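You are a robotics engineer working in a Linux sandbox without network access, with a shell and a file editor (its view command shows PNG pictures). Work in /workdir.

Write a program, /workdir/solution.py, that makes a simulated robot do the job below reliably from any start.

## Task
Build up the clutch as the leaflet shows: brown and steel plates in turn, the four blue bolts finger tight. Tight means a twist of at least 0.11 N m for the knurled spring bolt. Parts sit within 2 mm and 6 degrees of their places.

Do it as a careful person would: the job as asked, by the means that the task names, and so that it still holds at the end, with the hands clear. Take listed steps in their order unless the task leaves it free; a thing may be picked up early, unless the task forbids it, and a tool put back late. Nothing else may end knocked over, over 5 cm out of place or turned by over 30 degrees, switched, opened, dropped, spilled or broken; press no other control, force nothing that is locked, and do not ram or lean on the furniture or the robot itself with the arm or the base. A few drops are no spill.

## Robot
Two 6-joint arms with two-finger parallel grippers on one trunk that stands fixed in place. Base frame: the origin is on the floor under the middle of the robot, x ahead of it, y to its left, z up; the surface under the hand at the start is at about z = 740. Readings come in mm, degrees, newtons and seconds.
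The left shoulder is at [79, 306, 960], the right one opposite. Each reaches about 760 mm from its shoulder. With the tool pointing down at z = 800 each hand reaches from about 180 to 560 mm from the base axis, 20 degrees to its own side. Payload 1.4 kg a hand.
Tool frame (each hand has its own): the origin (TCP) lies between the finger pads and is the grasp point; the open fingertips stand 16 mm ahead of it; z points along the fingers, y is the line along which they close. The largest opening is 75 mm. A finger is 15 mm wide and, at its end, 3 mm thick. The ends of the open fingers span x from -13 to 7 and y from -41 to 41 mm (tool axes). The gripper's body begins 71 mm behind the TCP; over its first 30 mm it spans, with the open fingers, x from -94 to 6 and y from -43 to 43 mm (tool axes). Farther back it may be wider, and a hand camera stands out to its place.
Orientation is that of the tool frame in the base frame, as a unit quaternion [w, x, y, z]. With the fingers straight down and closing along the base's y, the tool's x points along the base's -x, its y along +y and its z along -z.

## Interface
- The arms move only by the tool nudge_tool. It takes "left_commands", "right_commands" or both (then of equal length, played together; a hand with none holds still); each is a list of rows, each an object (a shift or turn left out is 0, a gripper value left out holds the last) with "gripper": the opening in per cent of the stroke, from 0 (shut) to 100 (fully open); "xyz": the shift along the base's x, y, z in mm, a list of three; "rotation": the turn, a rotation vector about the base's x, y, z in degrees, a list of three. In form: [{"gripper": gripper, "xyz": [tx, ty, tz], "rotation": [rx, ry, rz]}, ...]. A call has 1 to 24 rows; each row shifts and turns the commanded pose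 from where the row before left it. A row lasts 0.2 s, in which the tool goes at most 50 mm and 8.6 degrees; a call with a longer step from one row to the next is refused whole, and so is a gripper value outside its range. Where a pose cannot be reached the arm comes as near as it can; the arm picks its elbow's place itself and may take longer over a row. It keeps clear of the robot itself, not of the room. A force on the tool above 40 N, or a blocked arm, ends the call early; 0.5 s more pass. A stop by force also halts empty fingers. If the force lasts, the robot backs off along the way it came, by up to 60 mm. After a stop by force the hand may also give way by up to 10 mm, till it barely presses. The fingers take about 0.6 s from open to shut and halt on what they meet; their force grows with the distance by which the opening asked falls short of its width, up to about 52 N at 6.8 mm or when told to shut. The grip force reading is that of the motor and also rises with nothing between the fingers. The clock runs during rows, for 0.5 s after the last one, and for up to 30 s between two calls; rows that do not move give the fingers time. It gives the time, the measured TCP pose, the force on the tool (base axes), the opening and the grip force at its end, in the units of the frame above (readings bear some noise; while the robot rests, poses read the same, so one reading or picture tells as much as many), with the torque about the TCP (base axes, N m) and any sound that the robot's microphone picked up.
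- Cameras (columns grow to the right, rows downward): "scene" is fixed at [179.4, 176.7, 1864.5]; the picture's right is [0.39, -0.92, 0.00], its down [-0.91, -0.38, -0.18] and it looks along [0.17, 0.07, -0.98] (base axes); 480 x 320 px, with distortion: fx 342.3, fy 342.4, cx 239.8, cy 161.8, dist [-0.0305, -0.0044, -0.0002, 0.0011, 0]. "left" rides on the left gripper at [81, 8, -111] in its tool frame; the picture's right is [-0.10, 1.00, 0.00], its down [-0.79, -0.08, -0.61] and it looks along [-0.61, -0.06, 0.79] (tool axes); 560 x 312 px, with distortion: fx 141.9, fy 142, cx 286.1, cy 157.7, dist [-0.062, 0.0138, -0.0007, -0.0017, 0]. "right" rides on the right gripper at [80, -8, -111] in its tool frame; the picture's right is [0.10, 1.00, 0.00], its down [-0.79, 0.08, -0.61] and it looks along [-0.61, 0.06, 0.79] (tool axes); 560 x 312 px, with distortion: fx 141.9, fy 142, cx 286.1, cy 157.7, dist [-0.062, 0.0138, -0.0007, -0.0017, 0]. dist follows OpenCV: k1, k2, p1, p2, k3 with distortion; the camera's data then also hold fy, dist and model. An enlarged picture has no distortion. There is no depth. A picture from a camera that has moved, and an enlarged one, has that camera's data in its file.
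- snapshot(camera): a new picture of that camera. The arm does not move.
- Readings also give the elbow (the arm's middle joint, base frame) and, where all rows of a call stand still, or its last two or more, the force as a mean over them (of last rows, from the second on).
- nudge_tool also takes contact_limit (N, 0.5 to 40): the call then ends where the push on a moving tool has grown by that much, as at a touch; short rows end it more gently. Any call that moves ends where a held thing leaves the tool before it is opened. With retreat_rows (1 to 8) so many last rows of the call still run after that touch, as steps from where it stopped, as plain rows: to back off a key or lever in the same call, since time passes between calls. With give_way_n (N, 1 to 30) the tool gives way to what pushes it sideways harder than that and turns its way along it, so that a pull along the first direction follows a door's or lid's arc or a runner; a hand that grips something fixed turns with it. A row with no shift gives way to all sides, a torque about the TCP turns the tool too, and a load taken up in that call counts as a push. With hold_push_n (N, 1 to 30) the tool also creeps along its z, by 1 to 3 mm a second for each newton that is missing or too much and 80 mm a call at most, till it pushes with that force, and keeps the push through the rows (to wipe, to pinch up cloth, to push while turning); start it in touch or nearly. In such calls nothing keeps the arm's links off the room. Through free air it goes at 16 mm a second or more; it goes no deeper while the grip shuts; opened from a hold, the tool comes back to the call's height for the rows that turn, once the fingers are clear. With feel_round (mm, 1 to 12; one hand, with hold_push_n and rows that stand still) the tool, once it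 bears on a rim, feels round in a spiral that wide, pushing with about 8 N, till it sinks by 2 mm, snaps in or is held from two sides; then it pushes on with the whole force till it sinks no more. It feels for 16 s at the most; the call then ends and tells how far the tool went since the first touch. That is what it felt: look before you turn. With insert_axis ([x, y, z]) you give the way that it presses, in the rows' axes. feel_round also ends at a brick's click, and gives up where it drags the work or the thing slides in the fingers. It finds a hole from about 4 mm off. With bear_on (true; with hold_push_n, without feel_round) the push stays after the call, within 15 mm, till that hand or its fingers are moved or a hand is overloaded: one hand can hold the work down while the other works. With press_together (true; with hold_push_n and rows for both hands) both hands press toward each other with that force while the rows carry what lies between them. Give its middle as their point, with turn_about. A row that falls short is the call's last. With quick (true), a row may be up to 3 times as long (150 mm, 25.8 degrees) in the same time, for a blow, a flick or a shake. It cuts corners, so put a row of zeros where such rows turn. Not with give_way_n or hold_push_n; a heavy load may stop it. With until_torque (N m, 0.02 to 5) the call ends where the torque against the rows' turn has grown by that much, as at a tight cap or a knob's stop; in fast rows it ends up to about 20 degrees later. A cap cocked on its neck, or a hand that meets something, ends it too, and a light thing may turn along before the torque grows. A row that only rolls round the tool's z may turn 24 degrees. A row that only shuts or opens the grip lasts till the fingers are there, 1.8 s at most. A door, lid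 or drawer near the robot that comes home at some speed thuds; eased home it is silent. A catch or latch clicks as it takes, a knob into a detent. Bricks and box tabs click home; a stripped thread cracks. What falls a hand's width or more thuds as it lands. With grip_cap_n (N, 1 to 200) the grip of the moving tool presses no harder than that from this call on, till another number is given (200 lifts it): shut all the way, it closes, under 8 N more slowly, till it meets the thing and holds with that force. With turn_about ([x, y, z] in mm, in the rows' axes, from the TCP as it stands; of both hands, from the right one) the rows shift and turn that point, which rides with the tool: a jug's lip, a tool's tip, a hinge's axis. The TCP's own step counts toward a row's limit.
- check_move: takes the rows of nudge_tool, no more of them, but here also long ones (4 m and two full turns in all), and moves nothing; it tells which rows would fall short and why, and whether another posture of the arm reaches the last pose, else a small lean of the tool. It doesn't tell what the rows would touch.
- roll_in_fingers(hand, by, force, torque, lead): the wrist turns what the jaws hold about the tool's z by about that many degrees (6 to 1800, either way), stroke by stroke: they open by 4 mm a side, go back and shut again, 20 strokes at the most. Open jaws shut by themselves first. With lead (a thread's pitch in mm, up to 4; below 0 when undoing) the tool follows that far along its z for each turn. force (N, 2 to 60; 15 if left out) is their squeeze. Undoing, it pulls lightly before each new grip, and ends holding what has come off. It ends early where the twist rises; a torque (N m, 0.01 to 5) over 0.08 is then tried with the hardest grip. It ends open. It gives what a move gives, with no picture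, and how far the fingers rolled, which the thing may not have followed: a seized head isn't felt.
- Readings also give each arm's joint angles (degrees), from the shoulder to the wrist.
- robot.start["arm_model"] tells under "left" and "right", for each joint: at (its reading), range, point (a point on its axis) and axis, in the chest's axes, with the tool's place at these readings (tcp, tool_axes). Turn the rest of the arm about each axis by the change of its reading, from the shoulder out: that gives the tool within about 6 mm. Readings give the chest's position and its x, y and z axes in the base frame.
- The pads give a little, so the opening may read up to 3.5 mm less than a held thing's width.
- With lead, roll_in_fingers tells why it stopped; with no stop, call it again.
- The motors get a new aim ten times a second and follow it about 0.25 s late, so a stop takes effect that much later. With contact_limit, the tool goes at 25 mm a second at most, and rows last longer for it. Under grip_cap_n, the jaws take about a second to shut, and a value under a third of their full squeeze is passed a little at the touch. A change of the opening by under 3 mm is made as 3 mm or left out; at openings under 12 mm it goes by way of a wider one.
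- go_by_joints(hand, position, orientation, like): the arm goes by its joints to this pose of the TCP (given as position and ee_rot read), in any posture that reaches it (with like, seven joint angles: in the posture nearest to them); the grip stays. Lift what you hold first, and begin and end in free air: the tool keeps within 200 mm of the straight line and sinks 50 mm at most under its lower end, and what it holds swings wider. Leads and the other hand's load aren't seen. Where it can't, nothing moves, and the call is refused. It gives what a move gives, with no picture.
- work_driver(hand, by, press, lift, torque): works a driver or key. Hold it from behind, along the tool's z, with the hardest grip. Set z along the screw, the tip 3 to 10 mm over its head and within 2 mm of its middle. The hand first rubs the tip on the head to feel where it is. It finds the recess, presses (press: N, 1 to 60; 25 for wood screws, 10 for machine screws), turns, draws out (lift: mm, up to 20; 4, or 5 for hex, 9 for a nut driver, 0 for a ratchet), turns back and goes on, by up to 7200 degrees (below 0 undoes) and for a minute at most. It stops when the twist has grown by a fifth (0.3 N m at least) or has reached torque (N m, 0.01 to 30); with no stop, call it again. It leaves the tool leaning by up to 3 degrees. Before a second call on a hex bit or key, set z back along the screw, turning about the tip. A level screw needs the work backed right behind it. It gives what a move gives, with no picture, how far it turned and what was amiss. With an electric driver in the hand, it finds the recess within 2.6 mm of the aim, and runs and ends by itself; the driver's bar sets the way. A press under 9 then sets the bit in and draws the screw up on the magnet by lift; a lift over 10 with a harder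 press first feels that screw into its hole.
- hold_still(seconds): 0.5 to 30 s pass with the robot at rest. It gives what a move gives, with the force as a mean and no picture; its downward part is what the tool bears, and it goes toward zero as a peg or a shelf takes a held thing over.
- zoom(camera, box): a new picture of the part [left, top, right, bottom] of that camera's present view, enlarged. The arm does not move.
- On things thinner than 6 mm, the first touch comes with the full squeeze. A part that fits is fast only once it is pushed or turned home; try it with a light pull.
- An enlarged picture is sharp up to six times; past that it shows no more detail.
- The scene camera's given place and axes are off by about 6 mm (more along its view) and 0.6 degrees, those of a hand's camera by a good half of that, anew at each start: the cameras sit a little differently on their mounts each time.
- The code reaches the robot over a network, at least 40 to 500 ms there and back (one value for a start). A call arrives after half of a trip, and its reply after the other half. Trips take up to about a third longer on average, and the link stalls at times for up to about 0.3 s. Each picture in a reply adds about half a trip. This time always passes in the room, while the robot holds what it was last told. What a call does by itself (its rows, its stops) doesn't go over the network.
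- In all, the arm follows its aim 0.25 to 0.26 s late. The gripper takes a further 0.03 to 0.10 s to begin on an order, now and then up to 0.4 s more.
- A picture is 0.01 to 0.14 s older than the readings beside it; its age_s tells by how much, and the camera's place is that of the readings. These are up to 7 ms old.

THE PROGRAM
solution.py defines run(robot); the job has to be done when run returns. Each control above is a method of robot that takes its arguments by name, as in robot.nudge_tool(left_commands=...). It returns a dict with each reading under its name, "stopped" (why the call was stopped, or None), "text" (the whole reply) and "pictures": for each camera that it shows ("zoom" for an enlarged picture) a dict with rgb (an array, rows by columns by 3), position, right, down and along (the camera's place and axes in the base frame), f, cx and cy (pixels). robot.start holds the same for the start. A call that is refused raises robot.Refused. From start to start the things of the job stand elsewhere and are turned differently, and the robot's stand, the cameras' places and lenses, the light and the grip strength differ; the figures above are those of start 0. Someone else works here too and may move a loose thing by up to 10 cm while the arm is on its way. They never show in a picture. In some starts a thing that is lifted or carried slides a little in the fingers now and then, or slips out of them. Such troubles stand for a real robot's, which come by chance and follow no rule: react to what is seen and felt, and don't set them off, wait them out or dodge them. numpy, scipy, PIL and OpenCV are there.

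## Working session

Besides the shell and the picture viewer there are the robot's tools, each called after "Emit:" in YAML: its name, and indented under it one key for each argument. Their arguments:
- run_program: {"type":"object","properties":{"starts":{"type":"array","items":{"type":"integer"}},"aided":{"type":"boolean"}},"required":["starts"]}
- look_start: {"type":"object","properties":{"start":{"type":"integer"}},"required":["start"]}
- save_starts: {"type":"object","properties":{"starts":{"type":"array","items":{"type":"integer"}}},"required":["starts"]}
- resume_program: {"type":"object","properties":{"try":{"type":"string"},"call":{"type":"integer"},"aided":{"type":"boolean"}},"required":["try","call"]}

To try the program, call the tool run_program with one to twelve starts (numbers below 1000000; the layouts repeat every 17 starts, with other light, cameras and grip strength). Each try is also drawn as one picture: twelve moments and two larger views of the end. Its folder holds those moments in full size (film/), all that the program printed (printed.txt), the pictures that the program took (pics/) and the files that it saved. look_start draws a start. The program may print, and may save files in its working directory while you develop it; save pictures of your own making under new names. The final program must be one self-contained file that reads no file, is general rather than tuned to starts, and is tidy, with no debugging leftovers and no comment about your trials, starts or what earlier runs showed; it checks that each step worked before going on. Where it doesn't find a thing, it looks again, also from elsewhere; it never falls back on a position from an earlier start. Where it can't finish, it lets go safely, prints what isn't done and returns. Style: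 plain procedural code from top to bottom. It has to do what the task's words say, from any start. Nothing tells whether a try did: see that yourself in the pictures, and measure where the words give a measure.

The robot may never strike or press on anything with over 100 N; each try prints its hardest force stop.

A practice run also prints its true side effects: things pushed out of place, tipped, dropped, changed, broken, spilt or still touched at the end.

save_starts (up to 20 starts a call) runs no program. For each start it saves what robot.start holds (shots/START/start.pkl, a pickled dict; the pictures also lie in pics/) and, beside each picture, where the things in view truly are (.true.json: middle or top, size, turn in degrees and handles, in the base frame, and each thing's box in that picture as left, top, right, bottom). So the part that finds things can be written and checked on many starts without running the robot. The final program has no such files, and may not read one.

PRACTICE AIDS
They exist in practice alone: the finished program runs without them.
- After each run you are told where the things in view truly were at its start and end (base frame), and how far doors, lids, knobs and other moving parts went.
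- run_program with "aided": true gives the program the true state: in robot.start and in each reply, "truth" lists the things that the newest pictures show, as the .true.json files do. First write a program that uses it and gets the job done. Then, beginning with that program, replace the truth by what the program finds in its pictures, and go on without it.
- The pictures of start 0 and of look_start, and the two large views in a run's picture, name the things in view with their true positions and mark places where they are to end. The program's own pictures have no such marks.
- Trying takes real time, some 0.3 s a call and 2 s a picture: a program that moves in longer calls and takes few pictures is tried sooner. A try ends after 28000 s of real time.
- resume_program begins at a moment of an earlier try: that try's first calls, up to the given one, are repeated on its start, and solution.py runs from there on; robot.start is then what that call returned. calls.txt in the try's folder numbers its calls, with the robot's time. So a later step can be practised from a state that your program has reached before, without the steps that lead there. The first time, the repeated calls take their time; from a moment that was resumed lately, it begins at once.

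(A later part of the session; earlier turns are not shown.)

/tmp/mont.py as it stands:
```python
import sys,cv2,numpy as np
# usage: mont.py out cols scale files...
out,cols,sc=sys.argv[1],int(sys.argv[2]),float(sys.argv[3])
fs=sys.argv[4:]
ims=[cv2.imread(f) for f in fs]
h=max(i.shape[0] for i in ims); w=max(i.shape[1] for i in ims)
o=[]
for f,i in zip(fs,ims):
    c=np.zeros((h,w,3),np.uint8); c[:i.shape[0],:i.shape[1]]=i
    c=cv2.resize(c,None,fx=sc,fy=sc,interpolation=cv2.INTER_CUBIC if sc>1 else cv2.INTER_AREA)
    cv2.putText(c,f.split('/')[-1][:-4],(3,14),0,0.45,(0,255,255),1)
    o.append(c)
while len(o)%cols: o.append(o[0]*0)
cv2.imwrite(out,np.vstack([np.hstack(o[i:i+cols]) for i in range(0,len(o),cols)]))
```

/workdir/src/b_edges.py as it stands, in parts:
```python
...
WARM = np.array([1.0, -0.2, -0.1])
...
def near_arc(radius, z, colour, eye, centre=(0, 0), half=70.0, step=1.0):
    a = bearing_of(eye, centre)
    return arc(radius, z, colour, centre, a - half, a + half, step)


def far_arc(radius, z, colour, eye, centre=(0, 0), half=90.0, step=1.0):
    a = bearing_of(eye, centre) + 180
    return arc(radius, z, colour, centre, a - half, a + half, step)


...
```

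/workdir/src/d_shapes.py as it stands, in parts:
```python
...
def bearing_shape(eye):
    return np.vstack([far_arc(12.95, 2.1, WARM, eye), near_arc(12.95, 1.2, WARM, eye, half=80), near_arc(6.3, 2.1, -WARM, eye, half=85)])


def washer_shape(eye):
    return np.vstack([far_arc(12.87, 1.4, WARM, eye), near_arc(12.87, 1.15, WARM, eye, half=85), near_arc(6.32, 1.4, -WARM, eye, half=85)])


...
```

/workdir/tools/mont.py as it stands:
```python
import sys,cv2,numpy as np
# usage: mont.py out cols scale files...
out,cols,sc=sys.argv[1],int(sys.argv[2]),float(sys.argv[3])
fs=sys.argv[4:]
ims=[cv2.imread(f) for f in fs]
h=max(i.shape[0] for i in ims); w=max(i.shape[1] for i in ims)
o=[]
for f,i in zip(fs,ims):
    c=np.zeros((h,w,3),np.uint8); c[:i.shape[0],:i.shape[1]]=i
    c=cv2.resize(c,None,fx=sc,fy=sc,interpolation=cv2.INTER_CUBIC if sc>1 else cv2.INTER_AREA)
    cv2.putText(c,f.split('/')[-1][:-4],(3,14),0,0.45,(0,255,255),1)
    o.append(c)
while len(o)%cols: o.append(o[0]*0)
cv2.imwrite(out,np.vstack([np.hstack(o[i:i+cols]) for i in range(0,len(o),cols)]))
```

```bash
cd /workdir; cat src/g_handle.py src/z_dev.py /tmp/common.py /tmp/run6.py /tmp/run7.py build.sh tools/dev.py
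```

```text
# ---------------------------------------------------------------- picking and placing
# width: between the fingers; offset: of the grip from the axis; tip: height of the fingertips in the part's frame;
# touch: height where the pads bear; top: what the fingertips must clear; headings: (first, period) of the
# hand's heading against the part; solids: (inner radius, outer radius, low, high).

PARTS = {
    "brown plate": {"shape": brown_shape, "period": 45, "width": 17.5, "offset": 56.25, "tip": -1.5, "touch": 1.5, "top": 3,
                    "headings": (0, 45), "solids": [(47, 60, 0, 3)], "radius": 65, "gap": 14},
    "steel plate": {"shape": steel_shape, "period": 30, "width": 13.1, "offset": 52.4, "tip": -1.8, "touch": 1.0, "top": 2,
                    "headings": (15, 30), "solids": [(44, 59, 0, 2)], "radius": 59, "gap": 14},
    "red plate": {"shape": red_shape, "period": 90, "width": 23.8, "offset": 0, "tip": 23.0, "touch": 28.5, "top": 34,
                  "headings": (0, 5), "solids": [(0, 58, 0, 20), (0, 12, 20, 34)], "radius": 58, "gap": 16},
    "rod": {"shape": standing_rod_shape, "held shape": rod_shape, "period": 0, "width": 8.0, "offset": 0, "tip": 24.0, "touch": 30.0, "top": 36,
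            "headings": (0, 5), "solids": [(0, 4, 0, 36)], "radius": 4, "gap": 14},
    "pusher": {"shape": standing_pusher_shape, "held shape": pusher_shape, "period": 0, "width": 11.6, "offset": 0, "tip": 12.5, "touch": 16.5, "top": 21,
               "headings": (0, 5), "solids": [(0, 4, 0, 7), (0, 13, 7, 9), (0, 6, 9, 21)], "radius": 13, "gap": 14},
    "bearing": {"shape": bearing_shape, "period": 0, "width": 26.0, "offset": 0, "tip": -1.5, "touch": 1.0, "top": 2,
                "headings": (0, 5), "solids": [(6.3, 13, 0, 2)], "radius": 13, "gap": 12},
    "washer": {"shape": washer_shape, "period": 0, "width": 26.0, "offset": 0, "tip": -1.5, "touch": 0.7, "top": 1.5,
               "headings": (0, 5), "solids": [(6.3, 13, 0, 1.5)], "radius": 13, "gap": 12},
    "spring": {"shape": spring_shape, "period": 0, "width": 17.0, "offset": 0, "tip": 19.0, "touch": 25.0, "top": 30,
               "headings": (0, 5), "solids": [(0, 8.5, 0, 30)], "radius": 8.5, "gap": 14},
    "bolt": {"shape": bolt_shape, "period": 0, "width": 20.0, "offset": 0, "tip": 2.0, "touch": 6.0, "top": 11,
             "headings": (0, 5), "solids": [(0, 3, -14, 0), (0, 10, 0, 11)], "radius": 10, "gap": 12},
}
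CARRY_HEIGHT = TABLE + 100.0
CAMERA_PLACE = np.array([81.0, 0.0, -111.0])


def grasp_pose(part, heading, lean, side=1):
    """The tool's pose in the part's frame, with the middle of the pads' level chord on the part."""
    R = tool_rotation(heading, lean)
    outward, up = R.T @ polar(1, heading), R[2]
    corner = np.array([FINGER_FRONT, 0, FINGER_END])
    back = np.c_[[FINGER_FRONT] + FINGER_BACK[::-1], np.zeros(6), [FINGER_END] + FINGER_DEPTHS[::-1]] - corner
    rise = part["touch"] - part["tip"]
    middle = (np.interp(rise, back @ up, back @ outward) - rise * np.tan(np.radians(lean))) / 2
    return frame(polar(side * part["offset"], heading + 90, part["tip"]) - R @ (corner + middle * outward), R)


def reach_cost(hand, T):
    """How awkward a tool pose is, counting the lift from it; infinite if out of reach."""
    lifted = raised(T, max(30.0, CARRY_HEIGHT + 25 - T[2, 3]))
    if min(joint_margin(hand, T), joint_margin(hand, lifted)) < 4:
        return np.inf
    crowding = max(0.0, 150 - np.linalg.norm((apply(T, CAMERA_PLACE) - shoulder(hand))[:2]))
    return abs(inverse(hand, T)[5]) + abs(inverse(hand, T)[4] - 90) + 3 * crowding


def easiest_heading(hand, part, pose, lean, side, headings, prefer=None):
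    """The best (cost, heading in the pose's frame) of the hand for the part at this pose."""
    toward = bearing_of(pose[:3, 3], shoulder(hand)) - yaw_of(pose)
    first, period = headings
    options = np.arange(first + np.ceil((toward - 70 - first) / period) * period, toward + 70, period)
    return min((reach_cost(hand, pose @ grasp_pose(part, heading, lean, side)) + (prefer(heading + yaw_of(pose)) if prefer else 0), heading)
               for heading in options)


def off_the_rails(heading):
    return 8 * max(0.0, abs(wrap(heading, 180)) - 25)


def plan_grasp(hand, part, source, target, target_headings, least_lean=10.0):
    """The least lean with which the hand can take the part at the source and set it at the target, or None."""
    for lean in np.arange(least_lean, 56, 2.0):
        plans = []
        for side in (1, -1) if part["offset"] else (1,):
            taking = easiest_heading(hand, part, source, lean, side, part["headings"], off_the_rails if part["offset"] else None)
            setting = easiest_heading(hand, part, target, lean, side, target_headings)
            plans.append((taking[0] + setting[0], side, taking[1], setting[1]))
        cost, side, taking, setting = min(plans)
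        if cost < 150:
            return {"lean": lean, "grasp": grasp_pose(part, taking, lean, side), "turn": setting - taking}
    return None


def travel(bot, hand, goal, opening=None):
    """Up to carrying height, across, and down to the goal."""
    held = bot["held"][hand]
    height = CARRY_HEIGHT + 16 + (held["part"]["tip"] - min(solid[2] for solid in held["part"]["solids"]) if held else 0)
    here = bot["pose"][hand]
    legs = [(raised(T, height - T[2, 3]), 36) for T in (here, goal) if T[2, 3] < height - 2]
    if np.linalg.norm((goal - here)[:2, 3]) < 25:
        legs = []
    return move(bot, hand, legs + way_down(hand, goal, 10), opening, rest=2)


def park(bot, hand):
    travel(bot, hand, frame(shoulder(hand) + [230, 170 * SIDE[hand], -40], tool_rotation(30 * SIDE[hand], 0)))


def miss_of(bot, hand, seen):
    """How far the hand is from a sighted goal: sideways (a vector), above it, and turned."""
    here = bot["pose"][hand]
    miss = apply(here, seen["point"]) - apply(seen["goal"], seen["point"])
    above = float(miss @ seen["up"])
    return miss - above * seen["up"], above, float(np.linalg.norm(difference(here, seen["goal"])[1]))


def come_down(bot, hand, seen, height, clear, pressed=0.0):
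    """Rises to `clear` over the goal and comes down to `height` over it.  Small misses are partly chance, so they
    are only partly made up for.  `pressed` is how far the last move aimed below where the hand was stopped."""
    here, up = bot["pose"][hand], seen["up"]
    aside, above, turn = miss_of(bot, hand, seen)
    size = np.linalg.norm(aside)
    R = seen["goal"][:3, :3] if turn > 1.2 else here[:3, :3]
    point = apply(here, seen["point"]) - aside * np.clip(0.4 + size / 6, 0.55, 1.0) + up * (height - above + pressed)
    goal = frame(point - R @ seen["point"], R)
    rise = max(clear - above, 0.0) + pressed
    legs = [(raised(here, rise, up), 12)] if rise > 2 else []
    return move(bot, hand, legs + way_down(hand, goal, max(clear - height, 10.0), up))


def steer(bot, hand, sight, height, clear, tolerance, heights=(-3.0, 3.0), angle=2.0, tries=8):
    """Comes down again and again till a picture shows the hand at `height` over the goal.  Gives that sighting."""
    for attempt in range(tries):
        seen = sight()
        if seen is None:
            return None
        aside, above, turn = miss_of(bot, hand, seen)
        say('   steer', height, 'aside', rot(2, -heading_of(seen['goal'])) @ aside, 'above', above, 'turn', turn)
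        slack = 1 + 0.15 * max(0, attempt - 3)
        if np.linalg.norm(aside) < tolerance * slack and heights[0] * slack < above - height < heights[1] * slack and turn < angle * slack:
            return seen
        far = np.linalg.norm(aside) > 6 or turn > 5
        come_down(bot, hand, seen, max(height, clear) if far else height, clear)
    return None


def part_outline(part, pose, extra=0.0):
    return outline(pose, part["radius"] + extra, min(solid[2] for solid in part["solids"]) - extra / 2, part["top"] + extra / 2)


def pick(bot, hand, name, guess, target, target_headings, least_lean=10.0):
    part = PARTS[name]
    plan = plan_grasp(hand, part, guess, target, target_headings, least_lean)
    clear = part["top"] - part["tip"] + 5
    travel(bot, hand, raised(guess @ plan["grasp"], clear + 25), part["width"] + part["gap"])
    view = look(bot, hand, part_outline(part, guess, 25))
    yaws = np.arange(0, part["period"], 5.0 if part["offset"] else 10.0) if part["period"] else (0,) if name != "spring" else (0, 90, 180, 270)
    pose, share = search(bot, view, part["shape"], guess, (15, 15, 15, 4, 4, 6), 25, yaws)
    say('found', name, share, log6(inv(guess) @ pose))
    plan = plan_grasp(hand, part, pose, target, target_headings, least_lean)
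    say('plan', plan['lean'], heading_of(pose @ plan['grasp']), plan['turn'])
    move(bot, hand, way_down(hand, raised(pose @ plan["grasp"], clear + 3), 10))
    state = {"pose": pose}

    def sight():
        view = look(bot, hand, part_outline(part, state["pose"], 7))
        state["pose"], share = search(bot, view, part["shape"], state["pose"], (5, 5, 5, 1.5, 1.5, 3), 7)
        say('   part', share, tilt_of(state['pose']))
        if share > 0.4:
            return {"goal": state["pose"] @ plan["grasp"], "up": state["pose"][:3, 2], "point": [0, 0, FINGER_END]}

    seen = steer(bot, hand, sight, 0.0, clear, 1.6, (-1.5, 1.0))
    if seen is None:
        return None
    before = inv(bot["pose"][hand]) @ state["pose"]
    say('at grasp', log6(plan['grasp'] @ before))
    set_grip(bot, hand, 0)
    say('grip', bot['opening'][hand], bot['reply'][hand + '_finger_force'])
    move(bot, hand, [(raised(bot["pose"][hand], 18, seen["up"]), 4), (raised(bot["pose"][hand], 40, seen["up"]), 12)])
    bot["held"][hand] = {"part": part, "pose": before}
    share = check_held(bot, hand)
    say('in hand', share, log6(inv(before) @ bot["held"][hand]["pose"]), bot['opening'][hand])
    return plan


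def check_held(bot, hand, view=None):
    held = bot["held"][hand]
    part = held["part"]
    guess = bot["pose"][hand] @ held["pose"]
    view = view or look(bot, hand, part_outline(part, guess, 5))
    guess = bot["pose"][hand] @ held["pose"]
    pose, share = search(bot, view, part.get("held shape", part["shape"]), guess, (2, 2, 2, 4, 4, 4), 4, with_held=False)
    held["pose"] = inv(bot["pose"][hand]) @ pose
    return share


# ---- development hooks (not part of the final program)
import time, pickle
DEV = {'n': 0, 't0': time.time(), 'calls': 0, 'views': [], 'keep': False}
_look, _refit, _search, _send = look, refit, search, send
def say(*a):
    print('[%4d c%d]' % (time.time() - DEV['t0'], DEV['calls']), *[np.round(x, 2).tolist() if isinstance(x, (np.ndarray, float)) else x for x in a], file=open('log.txt', 'a'))
def look(bot, hand, points, margin=4.0):
    v = _look(bot, hand, points, margin); DEV['n'] += 1; DEV['calls'] += 1; v['n'] = DEV['n']; v['marks'] = []
    return v
def draw(bot, view, shape, W, share, with_held):
    T = inv(view['camera']) @ W; E = shape(inv(T)[:3, 3]); E = E[~covering(bot, view['hand'], with_held)(apply(T, E[:, :3]))]
    keep, px, n = edges_in_view(view, T, E)
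    if 'im' not in view: view['im'] = cv2.resize(np.clip(view['image'], 0, 255).astype(np.uint8)[:, :, ::-1], None, fx=1.5, fy=1.5, interpolation=cv2.INTER_CUBIC); view['k'] = 0
    if len(keep):
        off, st = match_edges(view, px, n, E[keep, 6:], 2)
        for u, o, s in zip(px, off, st):
            cv2.circle(view['im'], tuple(np.round(((u + .5) * 1.5 - .5) * 8).astype(int)), 6, (0, 255, 0) if s > 0 and abs(o) < 1 else (0, 0, 255), -1, cv2.LINE_AA, 3)
    view['k'] += 1
    cv2.putText(view['im'], '%s %.2f' % (getattr(shape, '__name__', ''), share), (4, 18 + 18 * view['k']), 0, .5, (0, 255, 255), 1)
    cv2.imwrite('v%04d.jpg' % view['n'], view['im'], [1, 88])
def refit(bot, view, shape, guess, spread, reaches=(8, 5, 3, 2, 2), with_held=True):
    r = _refit(bot, view, shape, guess, spread, reaches, with_held)
    if not DEV.get('in'): draw(bot, view, shape, r[0], r[1], with_held)
    return r
def search(bot, view, shape, guess, spread, radius, yaws=(0,), with_held=True):
    DEV['in'] = True; r = _search(bot, view, shape, guess, spread, radius, yaws, with_held); DEV['in'] = False
    draw(bot, view, shape, r[0], r[1], with_held)
    return r
def send(bot, hand, rows, **o):
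    ok = _send(bot, hand, rows, **o); DEV['calls'] += (len(rows) + 23) // 24
    if not ok: say('STOP', hand, bot['reply']['stopped'], bot['reply'][hand + '_wrist_force'])
    return ok
def snap(bot, hand, name, points):
    v = look(bot, hand, points); cv2.imwrite(name + '.jpg', np.clip(v['image'], 0, 255).astype(np.uint8)[:, :, ::-1], [1, 92]); return v
_move = move
def move(bot, hand, legs, *a, **k):
    ok = _move(bot, hand, legs, *a, **k); d = np.linalg.norm(legs[-1][0][:3, 3] - bot['pose'][hand][:3, 3])
    if ok and d > 15: say('SHORT by', d, [l[:200] for l in bot['reply']['text'].split('\n') if 'reach' in l or 'short' in l])
    return ok


def truth(bot, name):
    return [t for t in bot['truth'] if name in t['name']]

def begin(robot):
    bot = connect(robot); t = robot.start['truth']
    bot['truth'] = t['things'] if isinstance(t, dict) else t
    b = truth(bot, 'basket')[0]; bot['basket'] = {h: flat(*b['centre'][:2], TABLE, b['yaw'] + 90) for h in SIDE}
    bot['shape'] = basket_shape
    p, w = truth(bot, 'pusher')[0], truth(bot, 'washer')[0]; u = (np.array(p['centre']) - w['centre'])[:2] / 2; v = np.array([u[1], -u[0]]) / 52
    P = np.array(p['centre'][:2])
    bot['where'] = {'rod': flat(*(P + u), 744), 'pusher': flat(*P, 744), 'bearing': flat(*(P - u), 751), 'washer': flat(*(P - 2 * u), 751),
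                    'bolt': [flat(*(P + u * (1 - k) + 44 * v), 758.4) for k in range(4)]}
    bot['mount']['left'], share = calibrate_mount(bot, 'left'); say('mount', share, log6(inv(bot['given mount']['left']) @ bot['mount']['left']))
    park(bot, 'right')
    return bot

def see_basket(bot, hand, radius=7):
    W = bot['basket'][hand]
    view = look(bot, hand, outline(W, 60 + radius, 45, 66))
    W, share = search(bot, view, bot['shape'], W, (8, 8, 8, 3, 3, 3), radius)
    if share > 0.4: bot['basket'][hand] = W
    return share, view

def insert(bot, hand, plan, spot, mouth, depth, need, tolerance=1.5, opening=3.0):
    held = bot['held'][hand]; part = held['part']
    def aim():
        W = bot['basket'][hand]
        yaw = round(plan['turn'] / part['period']) * part['period'] if part['period'] else plan['turn']
        goal = W @ flat(*spot, mouth, yaw) @ inv(held['pose'])
        return {'goal': goal, 'up': W[:3, 2], 'point': held['pose'][:3, 3]}
    travel(bot, hand, raised(aim()['goal'], 66 - mouth + 22))
    say('basket', see_basket(bot, hand, 25)[0])
    move(bot, hand, way_down(hand, raised(aim()['goal'], 12), 10))
    def sight():
        share, view = see_basket(bot, hand)
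        before = held['pose']; s2 = check_held(bot, hand, view)
        say('   basket', share, 'held', s2, log6(inv(before) @ held['pose']))
        return aim() if share > 0.4 else None
    seen = steer(bot, hand, sight, 5.0, 12.0, tolerance, (-3, 3), 1.5)
    pressed = 0.0
    for attempt in range(8):
        come_down(bot, hand, seen, -depth, 6.0, pressed)
        seen = sight(); aside, above, turn = miss_of(bot, hand, seen)
        say('   insert', attempt, 'aside', rot(2, -heading_of(seen['goal'])) @ aside, 'above', above, 'turn', turn, bot['reply'][hand + '_wrist_force'])
        if above < -need: break
        pressed = above + depth
    set_grip(bot, hand, part['width'] + opening); bot['held'][hand] = None
    move(bot, hand, [(raised(bot['pose'][hand], 40, seen['up']), 10)], rest=2)
    share, view = see_basket(bot, hand, 12)
    snap(bot, hand, 'after%d' % DEV['n'], outline(bot['basket'][hand], 30, 36, 70))

def run(robot):
    bot = begin(robot); hand = 'left'
    W = bot['basket'][hand]
    plan = pick(bot, hand, 'rod', bot['where']['rod'], W @ flat(0, 0, 30), (0, 5), 16)
    insert(bot, hand, plan, (0, 0), 36, 9, 4)
    plan = pick(bot, hand, 'pusher', bot['where']['pusher'], W @ flat(0, 0, 30), (0, 90), 16)
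    insert(bot, hand, plan, (0, 0), 36, 6, 3)

def show(bot, hand, name, radius):
    other = 'right' if hand == 'left' else 'left'; s = SIDE[hand]
    for k, lean in enumerate((75, 45, 10)):
        H = frame((400, 30 * s, 930), tool_rotation(-65 * s, lean))
        if k == 0:
            travel(bot, hand, frame((400, 130 * s, 930), tool_rotation(-65 * s, 30)))
            travel(bot, other, frame((370, -110 * s, 880), tool_rotation(75 * s, 62)), 75)
        move(bot, hand, [(H, 30)], rest=4)
        P = bot['pose'][hand] @ bot['held'][hand]['pose']
        v = look(bot, other, outline(P, radius, -radius / 2, radius / 2 + 15))
        pickle.dump(dict(view={k: v[k] for k in ('image', 'f', 'centre', 'camera')}, P=P, H=bot['pose'][hand]), open('%s%d.pkl' % (name, k), 'wb'))
        cv2.imwrite('%s%d.jpg' % (name, k), np.clip(v['image'], 0, 255).astype(np.uint8)[:, :, ::-1])
    park(bot, other)

def run(robot):
    bot = begin(robot); hand = 'left'; W = bot['basket'][hand]
    for bearing in (-45, 0, 45):
        for lean in (5, 20, 40):
            S = shoulder(hand); poses = [frame(np.r_[S[:2], 760] + polar(d, bearing), tool_rotation(bearing, lean)) for d in range(360, 150, -10)]
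            rows = []; a = bot['pose'][hand]
            for p in [raised(poses[0], 150)] + poses:
                sh, tu = difference(a, p); a = p; rows.append({'xyz': sh.round(3).tolist(), 'rotation': tu.round(3).tolist()})
            say(bearing, lean, robot.check_move(left_commands=rows)['text'][:330])
    travel(bot, hand, frame((560, 330, 900), tool_rotation(0, 40)))
    p = robot.snapshot(camera='left')['pictures']['left']; cv2.imwrite('leaf.jpg', p['rgb'][:, :, ::-1])
    for i, x in enumerate(range(110, 400, 85)):
        for j, y in enumerate(range(90, 240, 48)):
            cv2.imwrite('leaf%d%d.jpg' % (j, i), robot.zoom(camera='left', box=[x, y, x + 100, y + 56])['pictures']['zoom']['rgb'][::-1, ::-1, ::-1])
    plan = pick(bot, hand, 'pusher', bot['where']['pusher'], W @ flat(0, 0, 30), (0, 90), 10)
    show(bot, hand, 'pusher', 25)
    travel(bot, hand, frame((420, 420, 860), tool_rotation(20, 10))); move(bot, hand, [(frame((390, 440, 775), tool_rotation(20, 10)), 10)]); set_grip(bot, hand, 30); bot['held'][hand] = None
    plan = pick(bot, hand, 'bolt', bot['where']['bolt'][1], W @ flat(0, 0, 70), (0, 5), 10)
    show(bot, hand, 'bolt', 25)
    park(bot, 'left'); hand = 'right'
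    bot['mount'][hand], share = calibrate_mount(bot, hand); say('mount', share)
    r = truth(bot, 'red')[0]; R = flat(*r['centre'][:2], 744, r['yaw'] + 90)
    plan = pick(bot, hand, 'red plate', R, R, (0, 5), 10)
    show(bot, hand, 'red', 65)
#!/bin/bash
# usage: build.sh extra files...  (concatenates src/[a-y]_*.py, dev hooks and the given files into solution.py)
cd /workdir; cat src/[a-y]_*.py src/z_dev.py "$@" > solution.py; python3 -c "import ast;ast.parse(open('solution.py').read())"
import sys,pickle,numpy as np,cv2,glob,os
from scipy.spatial.transform import Rotation
def load_src(*names):
    g={}
    for n in names: exec(compile(open('/workdir/src/'+n+'.py').read(),n,'exec'),g)
    return g
def cam_of(p):
    T=np.eye(4); R=np.array([p['right'],p['down'],p['along']]).T
    T[:3,:3]=Rotation.from_matrix(R).as_matrix(); T[:3,3]=p['position']; return T
def rectify(p,T_obj_in_cam,z,half,res=0.2,c=(0,0)):
    a=np.arange(-half,half,res); X,Y=np.meshgrid(a+c[0],-a+c[1])
    P=np.stack([X,Y,X*0+z],-1)@T_obj_in_cam[:3,:3].T+T_obj_in_cam[:3,3]
    u=(P[...,0]/P[...,2]*p['f']+p['cx']).astype('f4'); v=(P[...,1]/P[...,2]*p['f']+p['cy']).astype('f4')
    return cv2.remap(np.ascontiguousarray(p['rgb'][:,:,::-1]),u,v,cv2.INTER_CUBIC)
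def grid(ims,cols,out):
    h=max(i.shape[0] for i in ims); w=max(i.shape[1] for i in ims); o=[]
    for i in ims:
        c=np.zeros((h,w,3),np.uint8); c[:i.shape[0],:i.shape[1]]=i; o.append(c)
    while len(o)%cols: o.append(o[0]*0)
    cv2.imwrite(out,np.vstack([np.hstack(o[i:i+cols]) for i in range(0,len(o),cols)]))
def overlay(G,p,T,edges,sc=2,reach=2,crop=None):
    v=G['make_view'](p); im=cv2.resize(np.ascontiguousarray(p['rgb'][:,:,::-1]),None,fx=sc,fy=sc,interpolation=cv2.INTER_CUBIC)
    keep,px,n=G['edges_in_view'](v,T,edges)
    if len(keep):
        off,st=G['match_edges'](v,px,n,edges[keep,6:],reach)
        for u,o,s in zip(px,off,st):
            c=(0,255,0) if s>0 and abs(o)<1 else (0,0,255)
            cv2.circle(im,tuple(np.round(((u+.5)*sc-.5)*8).astype(int)),8,c,-1,cv2.LINE_AA,3)
    return im
def calibrate(G,items,shape,D,free,reaches=(5,4,3,2,2,2),spread=(30,30,30,10,10,10),fixed_pose=None):
    """items: list of [views,T]; joint fit of dims and poses"""
    inv,apply,exp6=G['inv'],G['apply'],G['exp6']
    for reach in reaches:
        n=len(free); H=np.zeros((n+6*len(items),)*2); b=np.zeros(len(H)); rs=[]
        for i,it in enumerate(items):
            views,T=it[0],it[1]; eye=inv(T)[:3,3]; E=shape(eye,D)
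            dE=[]
            for k in free:
                for h in(1e-4,-1e-4,1e-6):
                    E2=shape(eye,{**D,k:D[k]+h})
                    if E2.shape==E.shape: dE.append((E2[:,:3]-E[:,:3])/h); break
                else: dE.append(E[:,:3]*0)
            for v in views:
                keep,px,nn=G['edges_in_view'](v,T,E)
                if len(keep)<3: continue
                rows,off,st=G['edge_equations']([v],T,E,reach)
                J=np.c_[np.array([(rows[:,:3]*d[keep]).sum(1) for d in dE]).reshape(n,len(keep)).T,rows]
                w=np.minimum(st/0.03,1)*np.maximum(0,1-(off/(max(1.3,reach*0.9)))**2)**2
                idx=list(range(n))+list(range(n+6*i,n+6*i+6))
                H[np.ix_(idx,idx)]+=J.T@(J*w[:,None]); b[idx]+=J.T@(w*off); rs+=list(np.where(st>0,off,9))
        H+=np.diag(np.r_[np.ones(n)*0.3,np.tile(1/np.array(spread,float)**2,len(items))])
        x=np.linalg.solve(H,b)
        for k,d in zip(free,x): D[k]+=d
        for i,it in enumerate(items): it[1]=it[1]@exp6(x[n+6*i:n+6*i+6])
    rs=np.array(rs); sd=np.sqrt(np.diag(np.linalg.inv(H)))[:n]*0.5
    print('inl %.2f rms %.2f'%((abs(rs)<1).mean(),rs[abs(rs)<1.5].std()),' '.join('%s=%.2f(%.2f)'%(k,D[k],s) for k,s in zip(free,sd)))
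def tool(d,h):
    q=d[h+'_ee_rot']; T=np.eye(4); T[:3,3]=d[h+'_position']; T[:3,:3]=Rotation.from_quat([q[1],q[2],q[3],q[0]]).as_matrix(); return T
np.set_printoptions(linewidth=200,suppress=True)
```

View /workdir/start0/pics/000_scene.png

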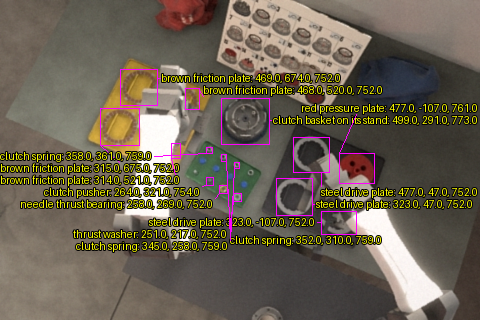

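```bash
cd /workdir; ls runs; ls runs/018*; cat runs/018*/log.txt | tail -20 | cut -c1-250; cat /tmp/run1.py
```

```text
002_start1
003_start7
004_start6
005_start6
006_start6
007_start6
008_start0
009_start2
010_start0
011_start0
011_start16
011_start4
012_start0
012_start4
012_start7
012_start9
013_start0
013_start4
013_start7
014_start7
015_start7
016_start0
016_start7
017_start0
017_start4
018_start0
019_start11
019_start14
019_start2
019_start4
019_start7
calls.txt
film
film.png
leaf.jpg
leaf00.jpg
leaf01.jpg
leaf02.jpg
leaf03.jpg
leaf10.jpg
leaf11.jpg
leaf12.jpg
leaf13.jpg
leaf20.jpg
leaf21.jpg
leaf22.jpg
leaf23.jpg
leaf30.jpg
leaf31.jpg
leaf32.jpg
leaf33.jpg
log.txt
pics
printed.txt
solution.py
v0002.jpg
v0003.jpg
v0004.jpg
v0005.jpg
v0006.jpg
v0007.jpg
v0008.jpg
[   8 c2] -45 40 left hand would fall short: row 8, 9, 10, 11, 12, 13, 14, 15, 16, 17, 18, 19, 20, 21, 22 (row 8: the arm would meet the robot's body; short by 5.0 mm and 0.0 degrees; no clear posture reaches the last pose from here)
[   8 c2] 0 5 left hand would fall short: row 19, 20, 21, 22 (row 19: the arm would meet the robot's body; short by 13.0 mm and 0.0 degrees; no clear posture reaches the last pose from here; it does with the tool turned by [-11.0, 11.0, -1.0] degrees
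[   9 c2] 0 20 left hand would fall short: row 14, 15, 16, 17, 18, 19, 20, 21, 22 (row 14: the arm would meet the robot's body; short by 4.0 mm and 0.0 degrees; no clear posture reaches the last pose from here; it does with the tool turned by [0.0, 3
[   9 c2] 0 40 left hand would fall short: row 13, 14, 15, 16, 17, 18, 19, 20, 21, 22 (row 13: the arm would meet the robot's body; short by 11.0 mm and 0.0 degrees; no clear posture reaches the last pose from here)
[  10 c2] 45 5 left hand would fall short: row 13, 14, 15, 16, 17, 18, 19, 20, 21, 22 (row 13: the arm would meet the robot's body; short by 8.0 mm and 0.0 degrees; no clear posture reaches the last pose from here; it does with the tool turned by [-3
[  11 c2] 45 20 left hand would fall short: row 9, 10, 11, 12, 13, 14, 15, 16, 17, 18, 19, 20, 21, 22 (row 9: the arm would meet the robot's body; short by 12.0 mm and 0.0 degrees; no clear posture reaches the last pose from here)
[  11 c2] 45 40 left hand would fall short: row 7, 8, 9, 10, 11, 12, 13, 14, 15, 16, 17, 18, 19, 20, 21, 22 (row 7: the arm would meet the robot's body; short by 11.0 mm and 0.0 degrees; no clear posture reaches the last pose from here)
[  38 c5] found pusher 0.8 [-2.21, -2.71, -8.28, -1.17, 3.04, -0.0]
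[  38 c5] plan 10.0 49.96 -50.0
[  42 c7]    part 0.69 4.49
[  42 c7]    steer 0.0 aside [-1.72, 2.01, 0.2] above 15.6 turn 1.32
[  46 c9]    part 0.43 5.4
[  46 c9]    steer 0.0 aside [-3.44, -3.61, 0.1] above -3.61 turn 0.84
[  53 c11]    part 0.69 4.69
[  53 c11]    steer 0.0 aside [3.22, 1.65, -0.06] above 0.11 turn 2.01
[  58 c13]    part 0.67 4.1
[  58 c13]    steer 0.0 aside [-4.13, 0.23, 0.24] above 2.82 turn 1.5
[  62 c15]    part 0.48 4.64
[  62 c15]    steer 0.0 aside [-2.33, 4.6, 0.27] above -0.63 turn 2.38
[  70 c17]    part 0.39 5.15


def truth(bot, name):
    return [t for t in bot['robot'].start['truth'] if name in t['name']]

def see_basket(bot, hand, radius=7, shape=basket_shape):
    W = bot['basket'][hand]
    view = look(bot, hand, outline(W, 66 + radius, 45, 66))
    W, share = search(bot, view, shape, W, (8, 8, 8, 3, 3, 3), radius)
    if share > 0.4: bot['basket'][hand] = W
    return share, view

def place_plate(bot, hand, plan, height):
    held = bot['held'][hand]; part = held['part']
    def goal():
        W = bot['basket'][hand]
        yaw = round(plan['turn'] / part['period']) * part['period']
        return W @ flat(0, 0, height, yaw) @ inv(held['pose']), W[:3, 2]
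    travel(bot, hand, raised(goal()[0], 35))
    say('basket', see_basket(bot, hand, 25)[0])
    move(bot, hand, run_up(hand, raised(goal()[0], 10)), rest=2)
    def sight():
        share, view = see_basket(bot, hand)
        before = held['pose']; s2 = check_held(bot, hand, view)
        say('   basket', share, 'held', s2, log6(inv(before) @ held['pose']))
        return goal() if share > 0.4 else None
    seen = servo(bot, hand, sight, held['pose'][:3, 3], [(10, 1.2)], 1.0)
    move(bot, hand, [(seen[0], 2.5)]); sight()
    say('release at', log6(inv(bot['basket'][hand]) @ bot['pose'][hand] @ held['pose']), bot['reply'][hand + '_wrist_force'])
    set_grip(bot, hand, part['width'] + 4); bot['held'][hand] = None
    move(bot, hand, [(raised(bot['pose'][hand], 40), 10)], rest=2)
    share, view = see_basket(bot, hand, 12)

def run(robot):
    bot = connect(robot)
    if isinstance(robot.start['truth'], dict): robot.start['truth'] = robot.start['truth']['things']
    b = truth(bot, 'basket')[0]; bot['basket'] = {h: flat(*b['centre'][:2], TABLE, b['yaw'] + 90) for h in SIDE}
    bot['mount']['left'], share = calibrate_mount(bot, 'left'); say('mount', share, log6(inv(bot['given mount']['left']) @ bot['mount']['left']))
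    park(bot, 'right')
    key = lambda t: np.hypot(t['centre'][0] - 60, t['centre'][1] - 300)
    browns, steels = sorted(truth(bot, 'brown'), key=key), sorted(truth(bot, 'steel'), key=key)
    for name, t in (('brown plate', browns[0]), ('steel plate', steels[0]), ('brown plate', browns[1])):
        plan = pick(bot, 'left', name, flat(*t['centre'][:2], 751), bot['basket']['left'] @ flat(0, 0, 52), PARTS[name]['headings'])
        place_plate(bot, 'left', plan, 52.5)
```

```bash
cd /workdir; python3 tools/mont.py /tmp/m.jpg 3 1.0 runs/018_start0/leaf{00,01,02,10,11,12,20,21,22}.jpg; ls /tmp/*.py /tmp/*.pkl
```

```text
/tmp/D.pkl
/tmp/bk.pkl
/tmp/bk2.pkl
/tmp/c1.py
/tmp/c2.py
/tmp/c3.py
/tmp/c4.py
/tmp/c5.py
/tmp/common.py
/tmp/f1.py
/tmp/f2.py
/tmp/fk.py
/tmp/g1.pkl
/tmp/g1.py
/tmp/g2.py
/tmp/g3.py
/tmp/h2.py
/tmp/h3.py
/tmp/h4.py
/tmp/h5.py
/tmp/h6.py
/tmp/h7.py
/tmp/h8.py
/tmp/m.py
/tmp/mont.py
/tmp/poses.pkl
/tmp/r.py
/tmp/run1.py
/tmp/run2.py
/tmp/run3.py
/tmp/run4.py
/tmp/run5.py
/tmp/run6.py
/tmp/run7.py
/tmp/run8.py
/tmp/t.py
/tmp/t2.py
/tmp/t3.py
/tmp/t4.py
/tmp/t5.py
/tmp/t6.py
/tmp/t7.py
/tmp/t8.py
/tmp/tray_items.pkl
/tmp/v1.py
```

View /tmp/m.jpg

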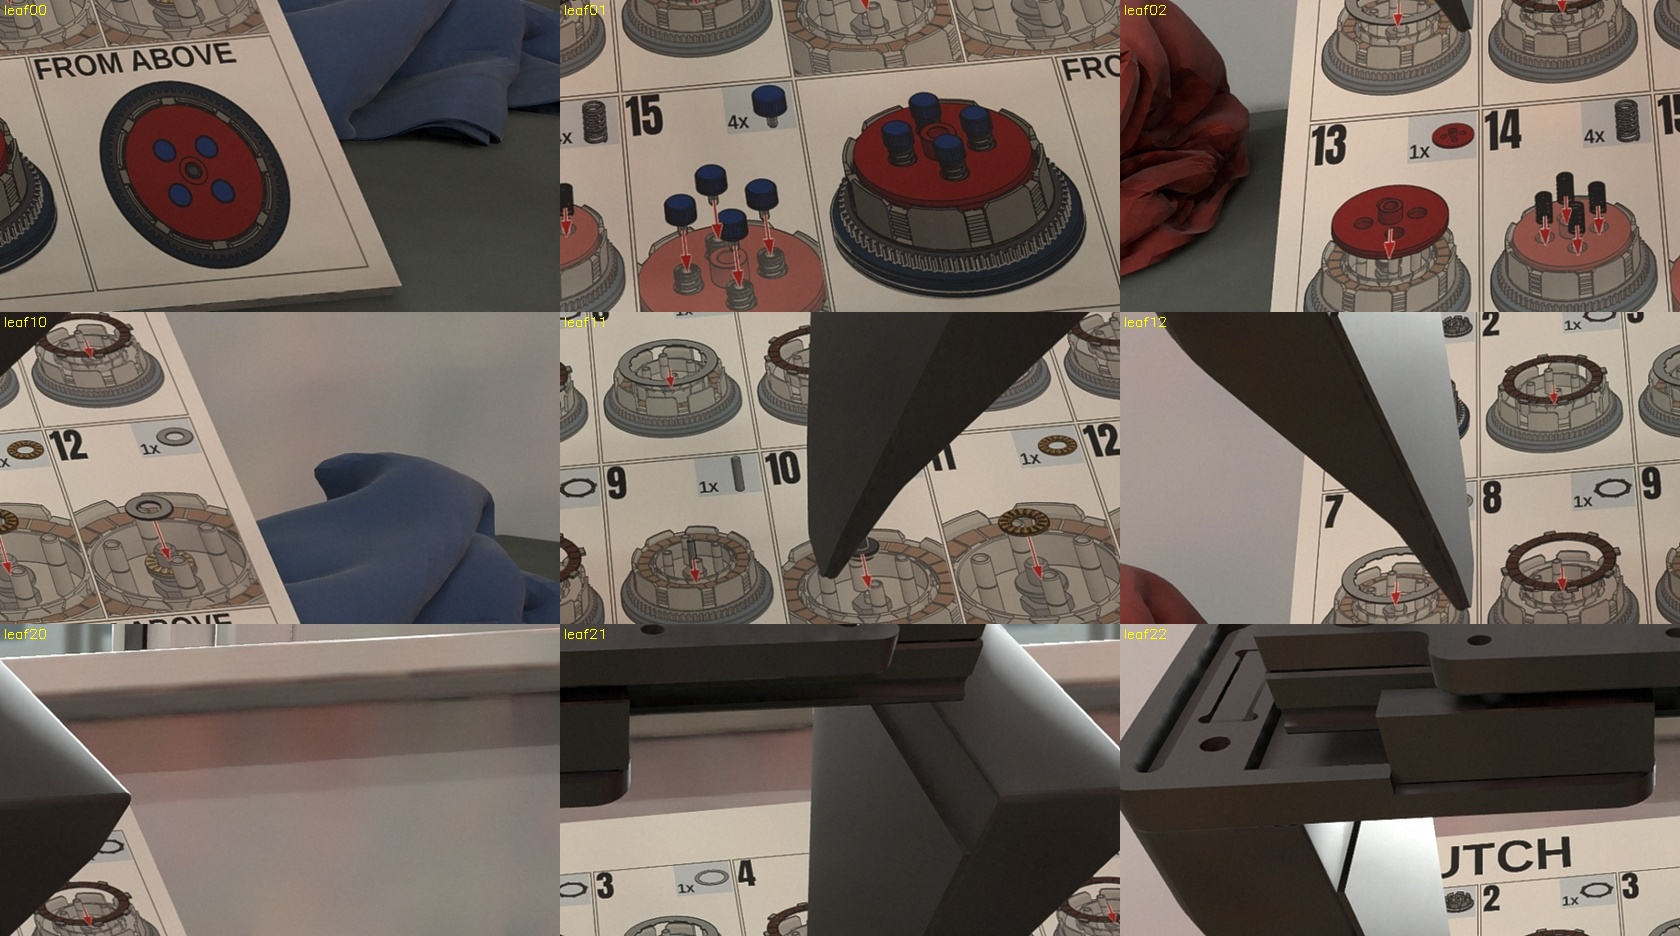

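```bash
cd /workdir; ls shots/0 shots/0/pics; python3 - <<'E'
import json,glob,numpy as np
for s in range(17):
    f=glob.glob(f'shots/{s}/**/*scene*.true.json',recursive=True)[0]; t=json.load(open(f)); t=t['things'] if isinstance(t,dict) else t
    if s==0: print(t[0]); print([x['name'] for x in t])
    g=lambda n:[x for x in t if n in x['name']]
    L=lambda p:np.hypot(p[0]-60,p[1]-300); R=lambda p:np.hypot(p[0]-60,p[1]+300)
    b=g('basket')[0]; p=g('pusher')[0]; w=g('washer')[0]; u=(np.array(p['centre'])-w['centre'])[:2]/2
    rod=np.array(p['centre'][:2])+u
    print(s,'B',np.round(b['centre'][:2]),'L%d R%d'%(L(b['centre']),R(b['centre'])),'yaw',round(b['yaw']),'| rod',np.round(rod),'L%d'%L(rod),'wash',np.round(w['centre'][:2]),'L%d'%L(w['centre']),'ty %d'%(np.degrees(np.arctan2(u[1],u[0]))-90),
      '| spr',[(int(x['centre'][0]),int(x['centre'][1]),int(L(x['centre']))) for x in g('spring')],'| br',[int(L(x['centre'])) for x in g('brown')],'st',[(int(L(x['centre'])),int(R(x['centre']))) for x in g('steel')],'red',[(int(L(x['centre'])),int(R(x['centre']))) for x in g('red')])
E
```

```text
shots/0:
pics
start.pkl

shots/0/pics:
000_left.json
000_left.png
000_left.true.json
000_right.json
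000_right.png
000_right.true.json
000_scene.json
000_scene.png
000_scene.true.json
{'name': 'clutch basket on its stand', 'centre': [499.0, 291.0, 773.0], 'size': [160.0, 160.0, 66.0], 'yaw': -92.0, 'tilt': 0, 'foot_top_z': [740.0, 806.0], 'box': [221, 98, 269, 144]}
['clutch basket on its stand', 'brown friction plate', 'steel drive plate', 'brown friction plate', 'steel drive plate', 'brown friction plate', 'steel drive plate', 'brown friction plate', 'clutch push rod', 'clutch pusher', 'needle thrust bearing', 'thrust washer', 'red pressure plate', 'clutch spring', 'clutch spring', 'clutch spring']
0 B [499. 291.] L439 R736 yaw -92 | rod [270. 373.] L222 wash [251. 217.] L208 ty -7 | spr [(358, 361, 304), (352, 310, 292), (345, 258, 288)] | br [554, 463, 453, 336] st [(487, 542), (364, 435), (484, 326)] red [(582, 459)]
1 B [501. 162.] L462 R638 yaw -91 | rod [256. 269.] L198 wash [256. 113.] L270 ty 0 | spr [(344, 269, 285), (344, 217, 295), (344, 181, 307)] | br [506, 439, 388, 295] st [(546, 484), (440, 360), (571, 278)] red [(627, 410)]
2 B [590.  79.] L574 R651 yaw -92 | rod [360. 143.] L338 wash [352. -13.] L428 ty -2 | spr [(456, 158, 420), (458, 73, 458), (442, 35, 464)] | br [547, 538, 397, 384] st [(687, 537), (580, 391), (707, 363)] red [(797, 517)]
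3 B [502. 132.] L472 R618 yaw -97 | rod [274. 202.] L235 wash [260.  47.] L322 ty -4 | spr [(361, 195, 318), (356, 143, 335), (352, 91, 359)] | br [466, 430, 331, 277] st [(579, 461), (481, 328), (615, 266)] red [(695, 419)]
4 B [669. 135.] L630 R748 yaw 176 | rod [406. 202.] L359 wash [401.  46.] L425 ty -1 | spr [(624, 16, 631), (497, 198, 448), (540, 28, 551), (552, 116, 525)] | br [599, 576, 454, 421] st [(687, 589), (568, 448), (684, 401)] red [(807, 585)]
5 B [491. 241.] L435 R691 yaw -81 | rod [266. 296.] L206 wash [251. 141.] L248 ty -5 | spr [(354, 287, 294), (349, 235, 296), (344, 184, 306)] | br [499, 424, 387, 284] st [(515, 511), (401, 396), (527, 299)] red [(640, 480)]
6 B [536. 234.] L480 R715 yaw -83 | rod [314. 298.] L254 wash [314. 142.] L299 ty 0 | spr [(402, 298, 342), (402, 246, 346), (416, 213, 366)] | br [543, 474, 424, 331] st [(556, 553), (435, 431), (553, 344)] red [(653, 488)]
7 B [548. 131.] L516 R651 yaw -82 | rod [319. 197.] L278 wash [322.  41.] L368 ty 1 | spr [(407, 199, 361), (408, 147, 380), (399, 75, 406)] | br [492, 447, 360, 295] st [(616, 506), (510, 369), (638, 315)] red [(710, 460)]
8 B [526. 137.] L493 R638 yaw -88 | rod [305. 212.] L260 wash [308.  56.] L347 ty 1 | spr [(393, 214, 343), (394, 162, 361), (386, 110, 377)] | br [518, 480, 381, 327] st [(616, 506), (510, 369), (638, 315)] red [(726, 468)]
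9 B [586. 149.] L547 R691 yaw -82 | rod [364. 248.] L308 wash [364.  92.] L368 ty 0 | spr [(452, 248, 395), (571, 272, 511), (452, 144, 421)] | br [593, 529, 470, 385] st [(626, 572), (506, 439), (623, 374)] red [(737, 542)]
10 B [507. 105.] L487 R603 yaw -93 | rod [264. 198.] L228 wash [264.  42.] L328 ty 0 | spr [(397, 87, 398), (345, 185, 307), (352, 94, 357)] | br [483, 417, 365, 272] st [(569, 445), (470, 317), (604, 246)] red [(691, 411)]
11 B [497. 172.] L455 R643 yaw -99 | rod [262. 254.] L207 wash [259.  98.] L283 ty -1 | spr [(350, 252, 293), (349, 200, 305), (348, 148, 325)] | br [503, 442, 381, 295] st [(554, 495), (449, 367), (580, 292)] red [(665, 442)]
12 B [501.  97.] L485 R593 yaw -75 | rod [268. 188.] L236 wash [270.  32.] L340 ty 0 | spr [(357, 189, 317), (357, 137, 338), (420, 222, 368)] | br [469, 434, 331, 280] st [(579, 461), (481, 328), (615, 266)] red [(695, 419)]
13 B [534.  54.] L534 R591 yaw -83 | rod [314.  98.] L324 wash [314. -58.] L438 ty 0 | spr [(402, 98, 397), (414, 50, 433), (402, -6, 458)] | br [516, 497, 369, 343] st [(686, 476), (592, 327), (727, 318)] red [(806, 470)]
14 B [564.  12.] L580 R592 yaw 90 | rod [309. 103.] L317 wash [300. -53.] L426 ty -3 | spr [(397, 97, 393), (394, 46, 419), (443, 54, 455)] | br [500, 491, 351, 338] st [(686, 476), (592, 327), (727, 318)] red [(826, 512)]
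15 B [598. 157.] L556 R705 yaw -88 | rod [354. 203.] L309 wash [343.  47.] L379 ty -3 | spr [(441, 196, 394), (438, 145, 408), (434, 93, 427)] | br [566, 531, 427, 378] st [(655, 553), (542, 413), (664, 365)] red [(773, 537)]
16 B [639.  27.] L640 R664 yaw -86 | rod [424.  97.] L417 wash [420. -59.] L508 ty -1 | spr [(512, 94, 496), (675, -88, 727), (521, 2, 548), (508, -62, 575)] | br [614, 599, 465, 445] st [(757, 575), (650, 424), (776, 416)] red [(867, 569)]
```

```bash
cd /workdir; python3 - <<'E'
import re
p='src/d_shapes.py'; s=open(p).read()
s=s.replace("far_arc(12.95, 2.1, WARM, eye), near_arc(12.95, 1.2, WARM, eye, half=80), near_arc(6.3, 2.1, -WARM, eye, half=85)","far_arc(12.75, 2.26, WARM, eye), near_arc(12.75, 1.77, WARM, eye, half=80), near_arc(6.46, 2.05, -WARM, eye, half=85)")
s=s.replace("far_arc(12.87, 1.4, WARM, eye), near_arc(12.87, 1.15, WARM, eye, half=85), near_arc(6.32, 1.4, -WARM, eye, half=85)","far_arc(12.77, 1.56, WARM, eye), near_arc(12.77, 1.35, WARM, eye, half=85), near_arc(6.44, 1.47, -WARM, eye, half=85)")
open(p,'w').write(s)
E
cat /tmp/c5.py; ls runs/019_start2 | head -30; cat /tmp/run8.py
```

```text
import sys; sys.path.insert(0,'/workdir/tools'); from dev import *
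G=load_src('a_geom','b_edges','c_arm','d_shapes','e_motion','f_look','g_handle'); globals().update(G)
items=pickle.load(open('/tmp/tray_items.pkl','rb'))
def ring(eye,D): return np.vstack([far_arc(D['r'],D['zt'],WARM,eye),near_arc(D['r'],D['zb'],WARM,eye,half=85),near_arc(D['ri'],D['zi'],-WARM,eye,half=85)])
ims=[]
for name,y,D in (('bearing',-26,dict(r=12.7,zt=2,zb=1.5,ri=6.4,zi=2)),('washer',-78,dict(r=12.85,zt=1.4,zb=1.15,ri=6.3,zi=1.4))):
    its=[[[make_view(it['pics'][2])],it['T']@flat(-44,y,11)] for it in items if it['name']==name]
    calibrate(G,its,ring,D,list(D),(3,3,2,2),spread=(.01,)*6)
its=[]
for it in items:
    if it['name']!='spring': continue
    V=[{**make_view(p),'hand':'left','camera':p['camera']} for p in it['pics']]; W=V[0]['camera']@it['T']; g=it['pics'][2]['guess']; x=inv(it['pics'][0]['guess'])@g
    P,sh=search(it['bot'],V[2],spring_shape,W@flat(x[0,3],x[1,3],4 if g[2,3]>742 else 0,yaw_of(x)),(5,5,.01,.01,.01,30),3,(0,90,180,270))
    print(it['s'],round(sh,2),round(wrap(yaw_of(inv(W)@P)-yaw_of(x))),end=' | ')
    its.append([[V[2]],inv(V[2]['camera'])@P,it['pics'][2]])
def spring(eye,D):
    turns = np.arange(0.5, 252) / 36; angle = 2 * np.pi * turns
    wire = np.c_[D['r'] * np.cos(angle), D['r'] * np.sin(angle), np.interp(turns, [0, 1, 6, 7], [D['z0'],D['z1'],D['z2'],D['z3']])]
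    w0 = np.c_[7.45 * np.cos(angle), 7.45 * np.sin(angle), np.interp(turns, [0, 1, 6, 7], [1, 3.5, 26.5, 29])]
    tangent = np.c_[-np.sin(angle), np.cos(angle), np.full(len(angle), 0.09)]
    distance = np.linalg.norm(w0 - eye, axis=1); sight = (w0 - eye) / distance[:, None]
    outward = np.cross(sight, tangent); size = np.linalg.norm(outward, axis=1); outward /= size[:, None]
    other_coil = np.abs(angle[:, None] - angle) > 1.2; edges = []
    for side in (1, -1):
        beside = w0 + side * 1.2 * outward - eye; beside /= np.linalg.norm(beside, axis=1)[:, None]
        gap = np.sqrt(np.maximum(0, 1 - (beside @ sight.T) ** 2)) * distance
        clear = ~((gap < 1.0) & other_coil).any(1) & (size > 0.5)
        edges.append(np.c_[wire + side * D['w'] * outward, side * tangent, np.tile(LIGHT, (len(wire), 1))][clear])
    return np.vstack(edges)
D=dict(r=7.45,z0=1,z1=3.5,z2=26.5,z3=29,w=.68)
calibrate(G,its,spring,D,list(D),(4,3,3,2,2,2),spread=(3,3,.002,.002,.002,20))
def crop(it,sc=2.6):
    im=overlay(G,it[2],it[1],spring(inv(it[1])[:3,3],D),sc); u=(project(it[0][0],apply(it[1],[0,0,15]))*sc).astype(int)
    return cv2.getRectSubPix(im,(300,400),(float(u[0]),float(u[1])))[::-1,::-1]
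grid([crop(it) for it in its[::2]][:10],5,'/tmp/a.png')
calls.txt
film
film.png
log.pkl
log.txt
pics
printed.txt
solution.py

def run(robot):
    bot = begin(robot); hand = 'left'; log = []
    P = bot['where']; C = (P['bolt'][1][:3, 3] + P['bolt'][2][:3, 3]) / 2
    def shoot(name, T, pts):
        v = look(bot, hand, pts); log.append(dict(name=name, rgb=bot['last']['rgb'], f=v['f'], cx=v['centre'][0], cy=v['centre'][1], camera=v['camera'], guess=T, tool=bot['pose'][hand], mount=bot['mount'][hand], opening=bot['opening'][hand]))
    zoom = robot.zoom
    def keep(**k):
        r = zoom(**k); bot['last'] = r['pictures']['zoom']; return r
    class Wrap:
        def __getattr__(s, n): return keep if n == 'zoom' else getattr(robot, n)
    bot['robot'] = Wrap()
    u = P['rod'][:3, 3] - P['pusher'][:3, 3]; tray = flat(C[0], C[1], 740, np.degrees(np.arctan2(u[1], u[0])) - 90)
    spots = [('rod', P['rod'], 60), ('pusher', P['pusher'], 45), ('bearing', P['bearing'], 40), ('washer', P['washer'], 40), ('bolt', P['bolt'][2], 35)]
    spots += [('spring', flat(*t['centre'][:2], t['foot_top_z'][0], t['yaw']), 50) for t in truth(bot, 'spring')[:2]]
    for lean in (10, 24, 38):
        for name, T, h in spots:
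            options = [(reach_cost(hand, raised(T, h) @ frame((0, 0, 0), tool_rotation(a - yaw_of(T), lean))), a) for a in range(-70, 71, 10)]
            options = [(c + 4 * max(0, 190 - apply(frame(T[:3, 3], tool_rotation(a, lean)), CAMERA_PLACE)[0]), a) for c, a in options]
            c, a = min(options)
            if c > 160: continue
            G = frame(raised(T, h)[:3, 3], tool_rotation(a, lean))
            move(bot, hand, [(raised(bot['pose'][hand], 25), 36), (raised(G, 25), 36), (G, 12)], 50, rest=3)
            shoot(name, T, outline(T, 32, -8, 36))
            shoot('tray', tray, apply(tray, [(x, y, 0) for x in (-80, 80) for y in (-115, 115)]))
            shoot('half', tray, outline(T, 70, -8, 36))
    pickle.dump(log, open('log.pkl', 'wb'))
```

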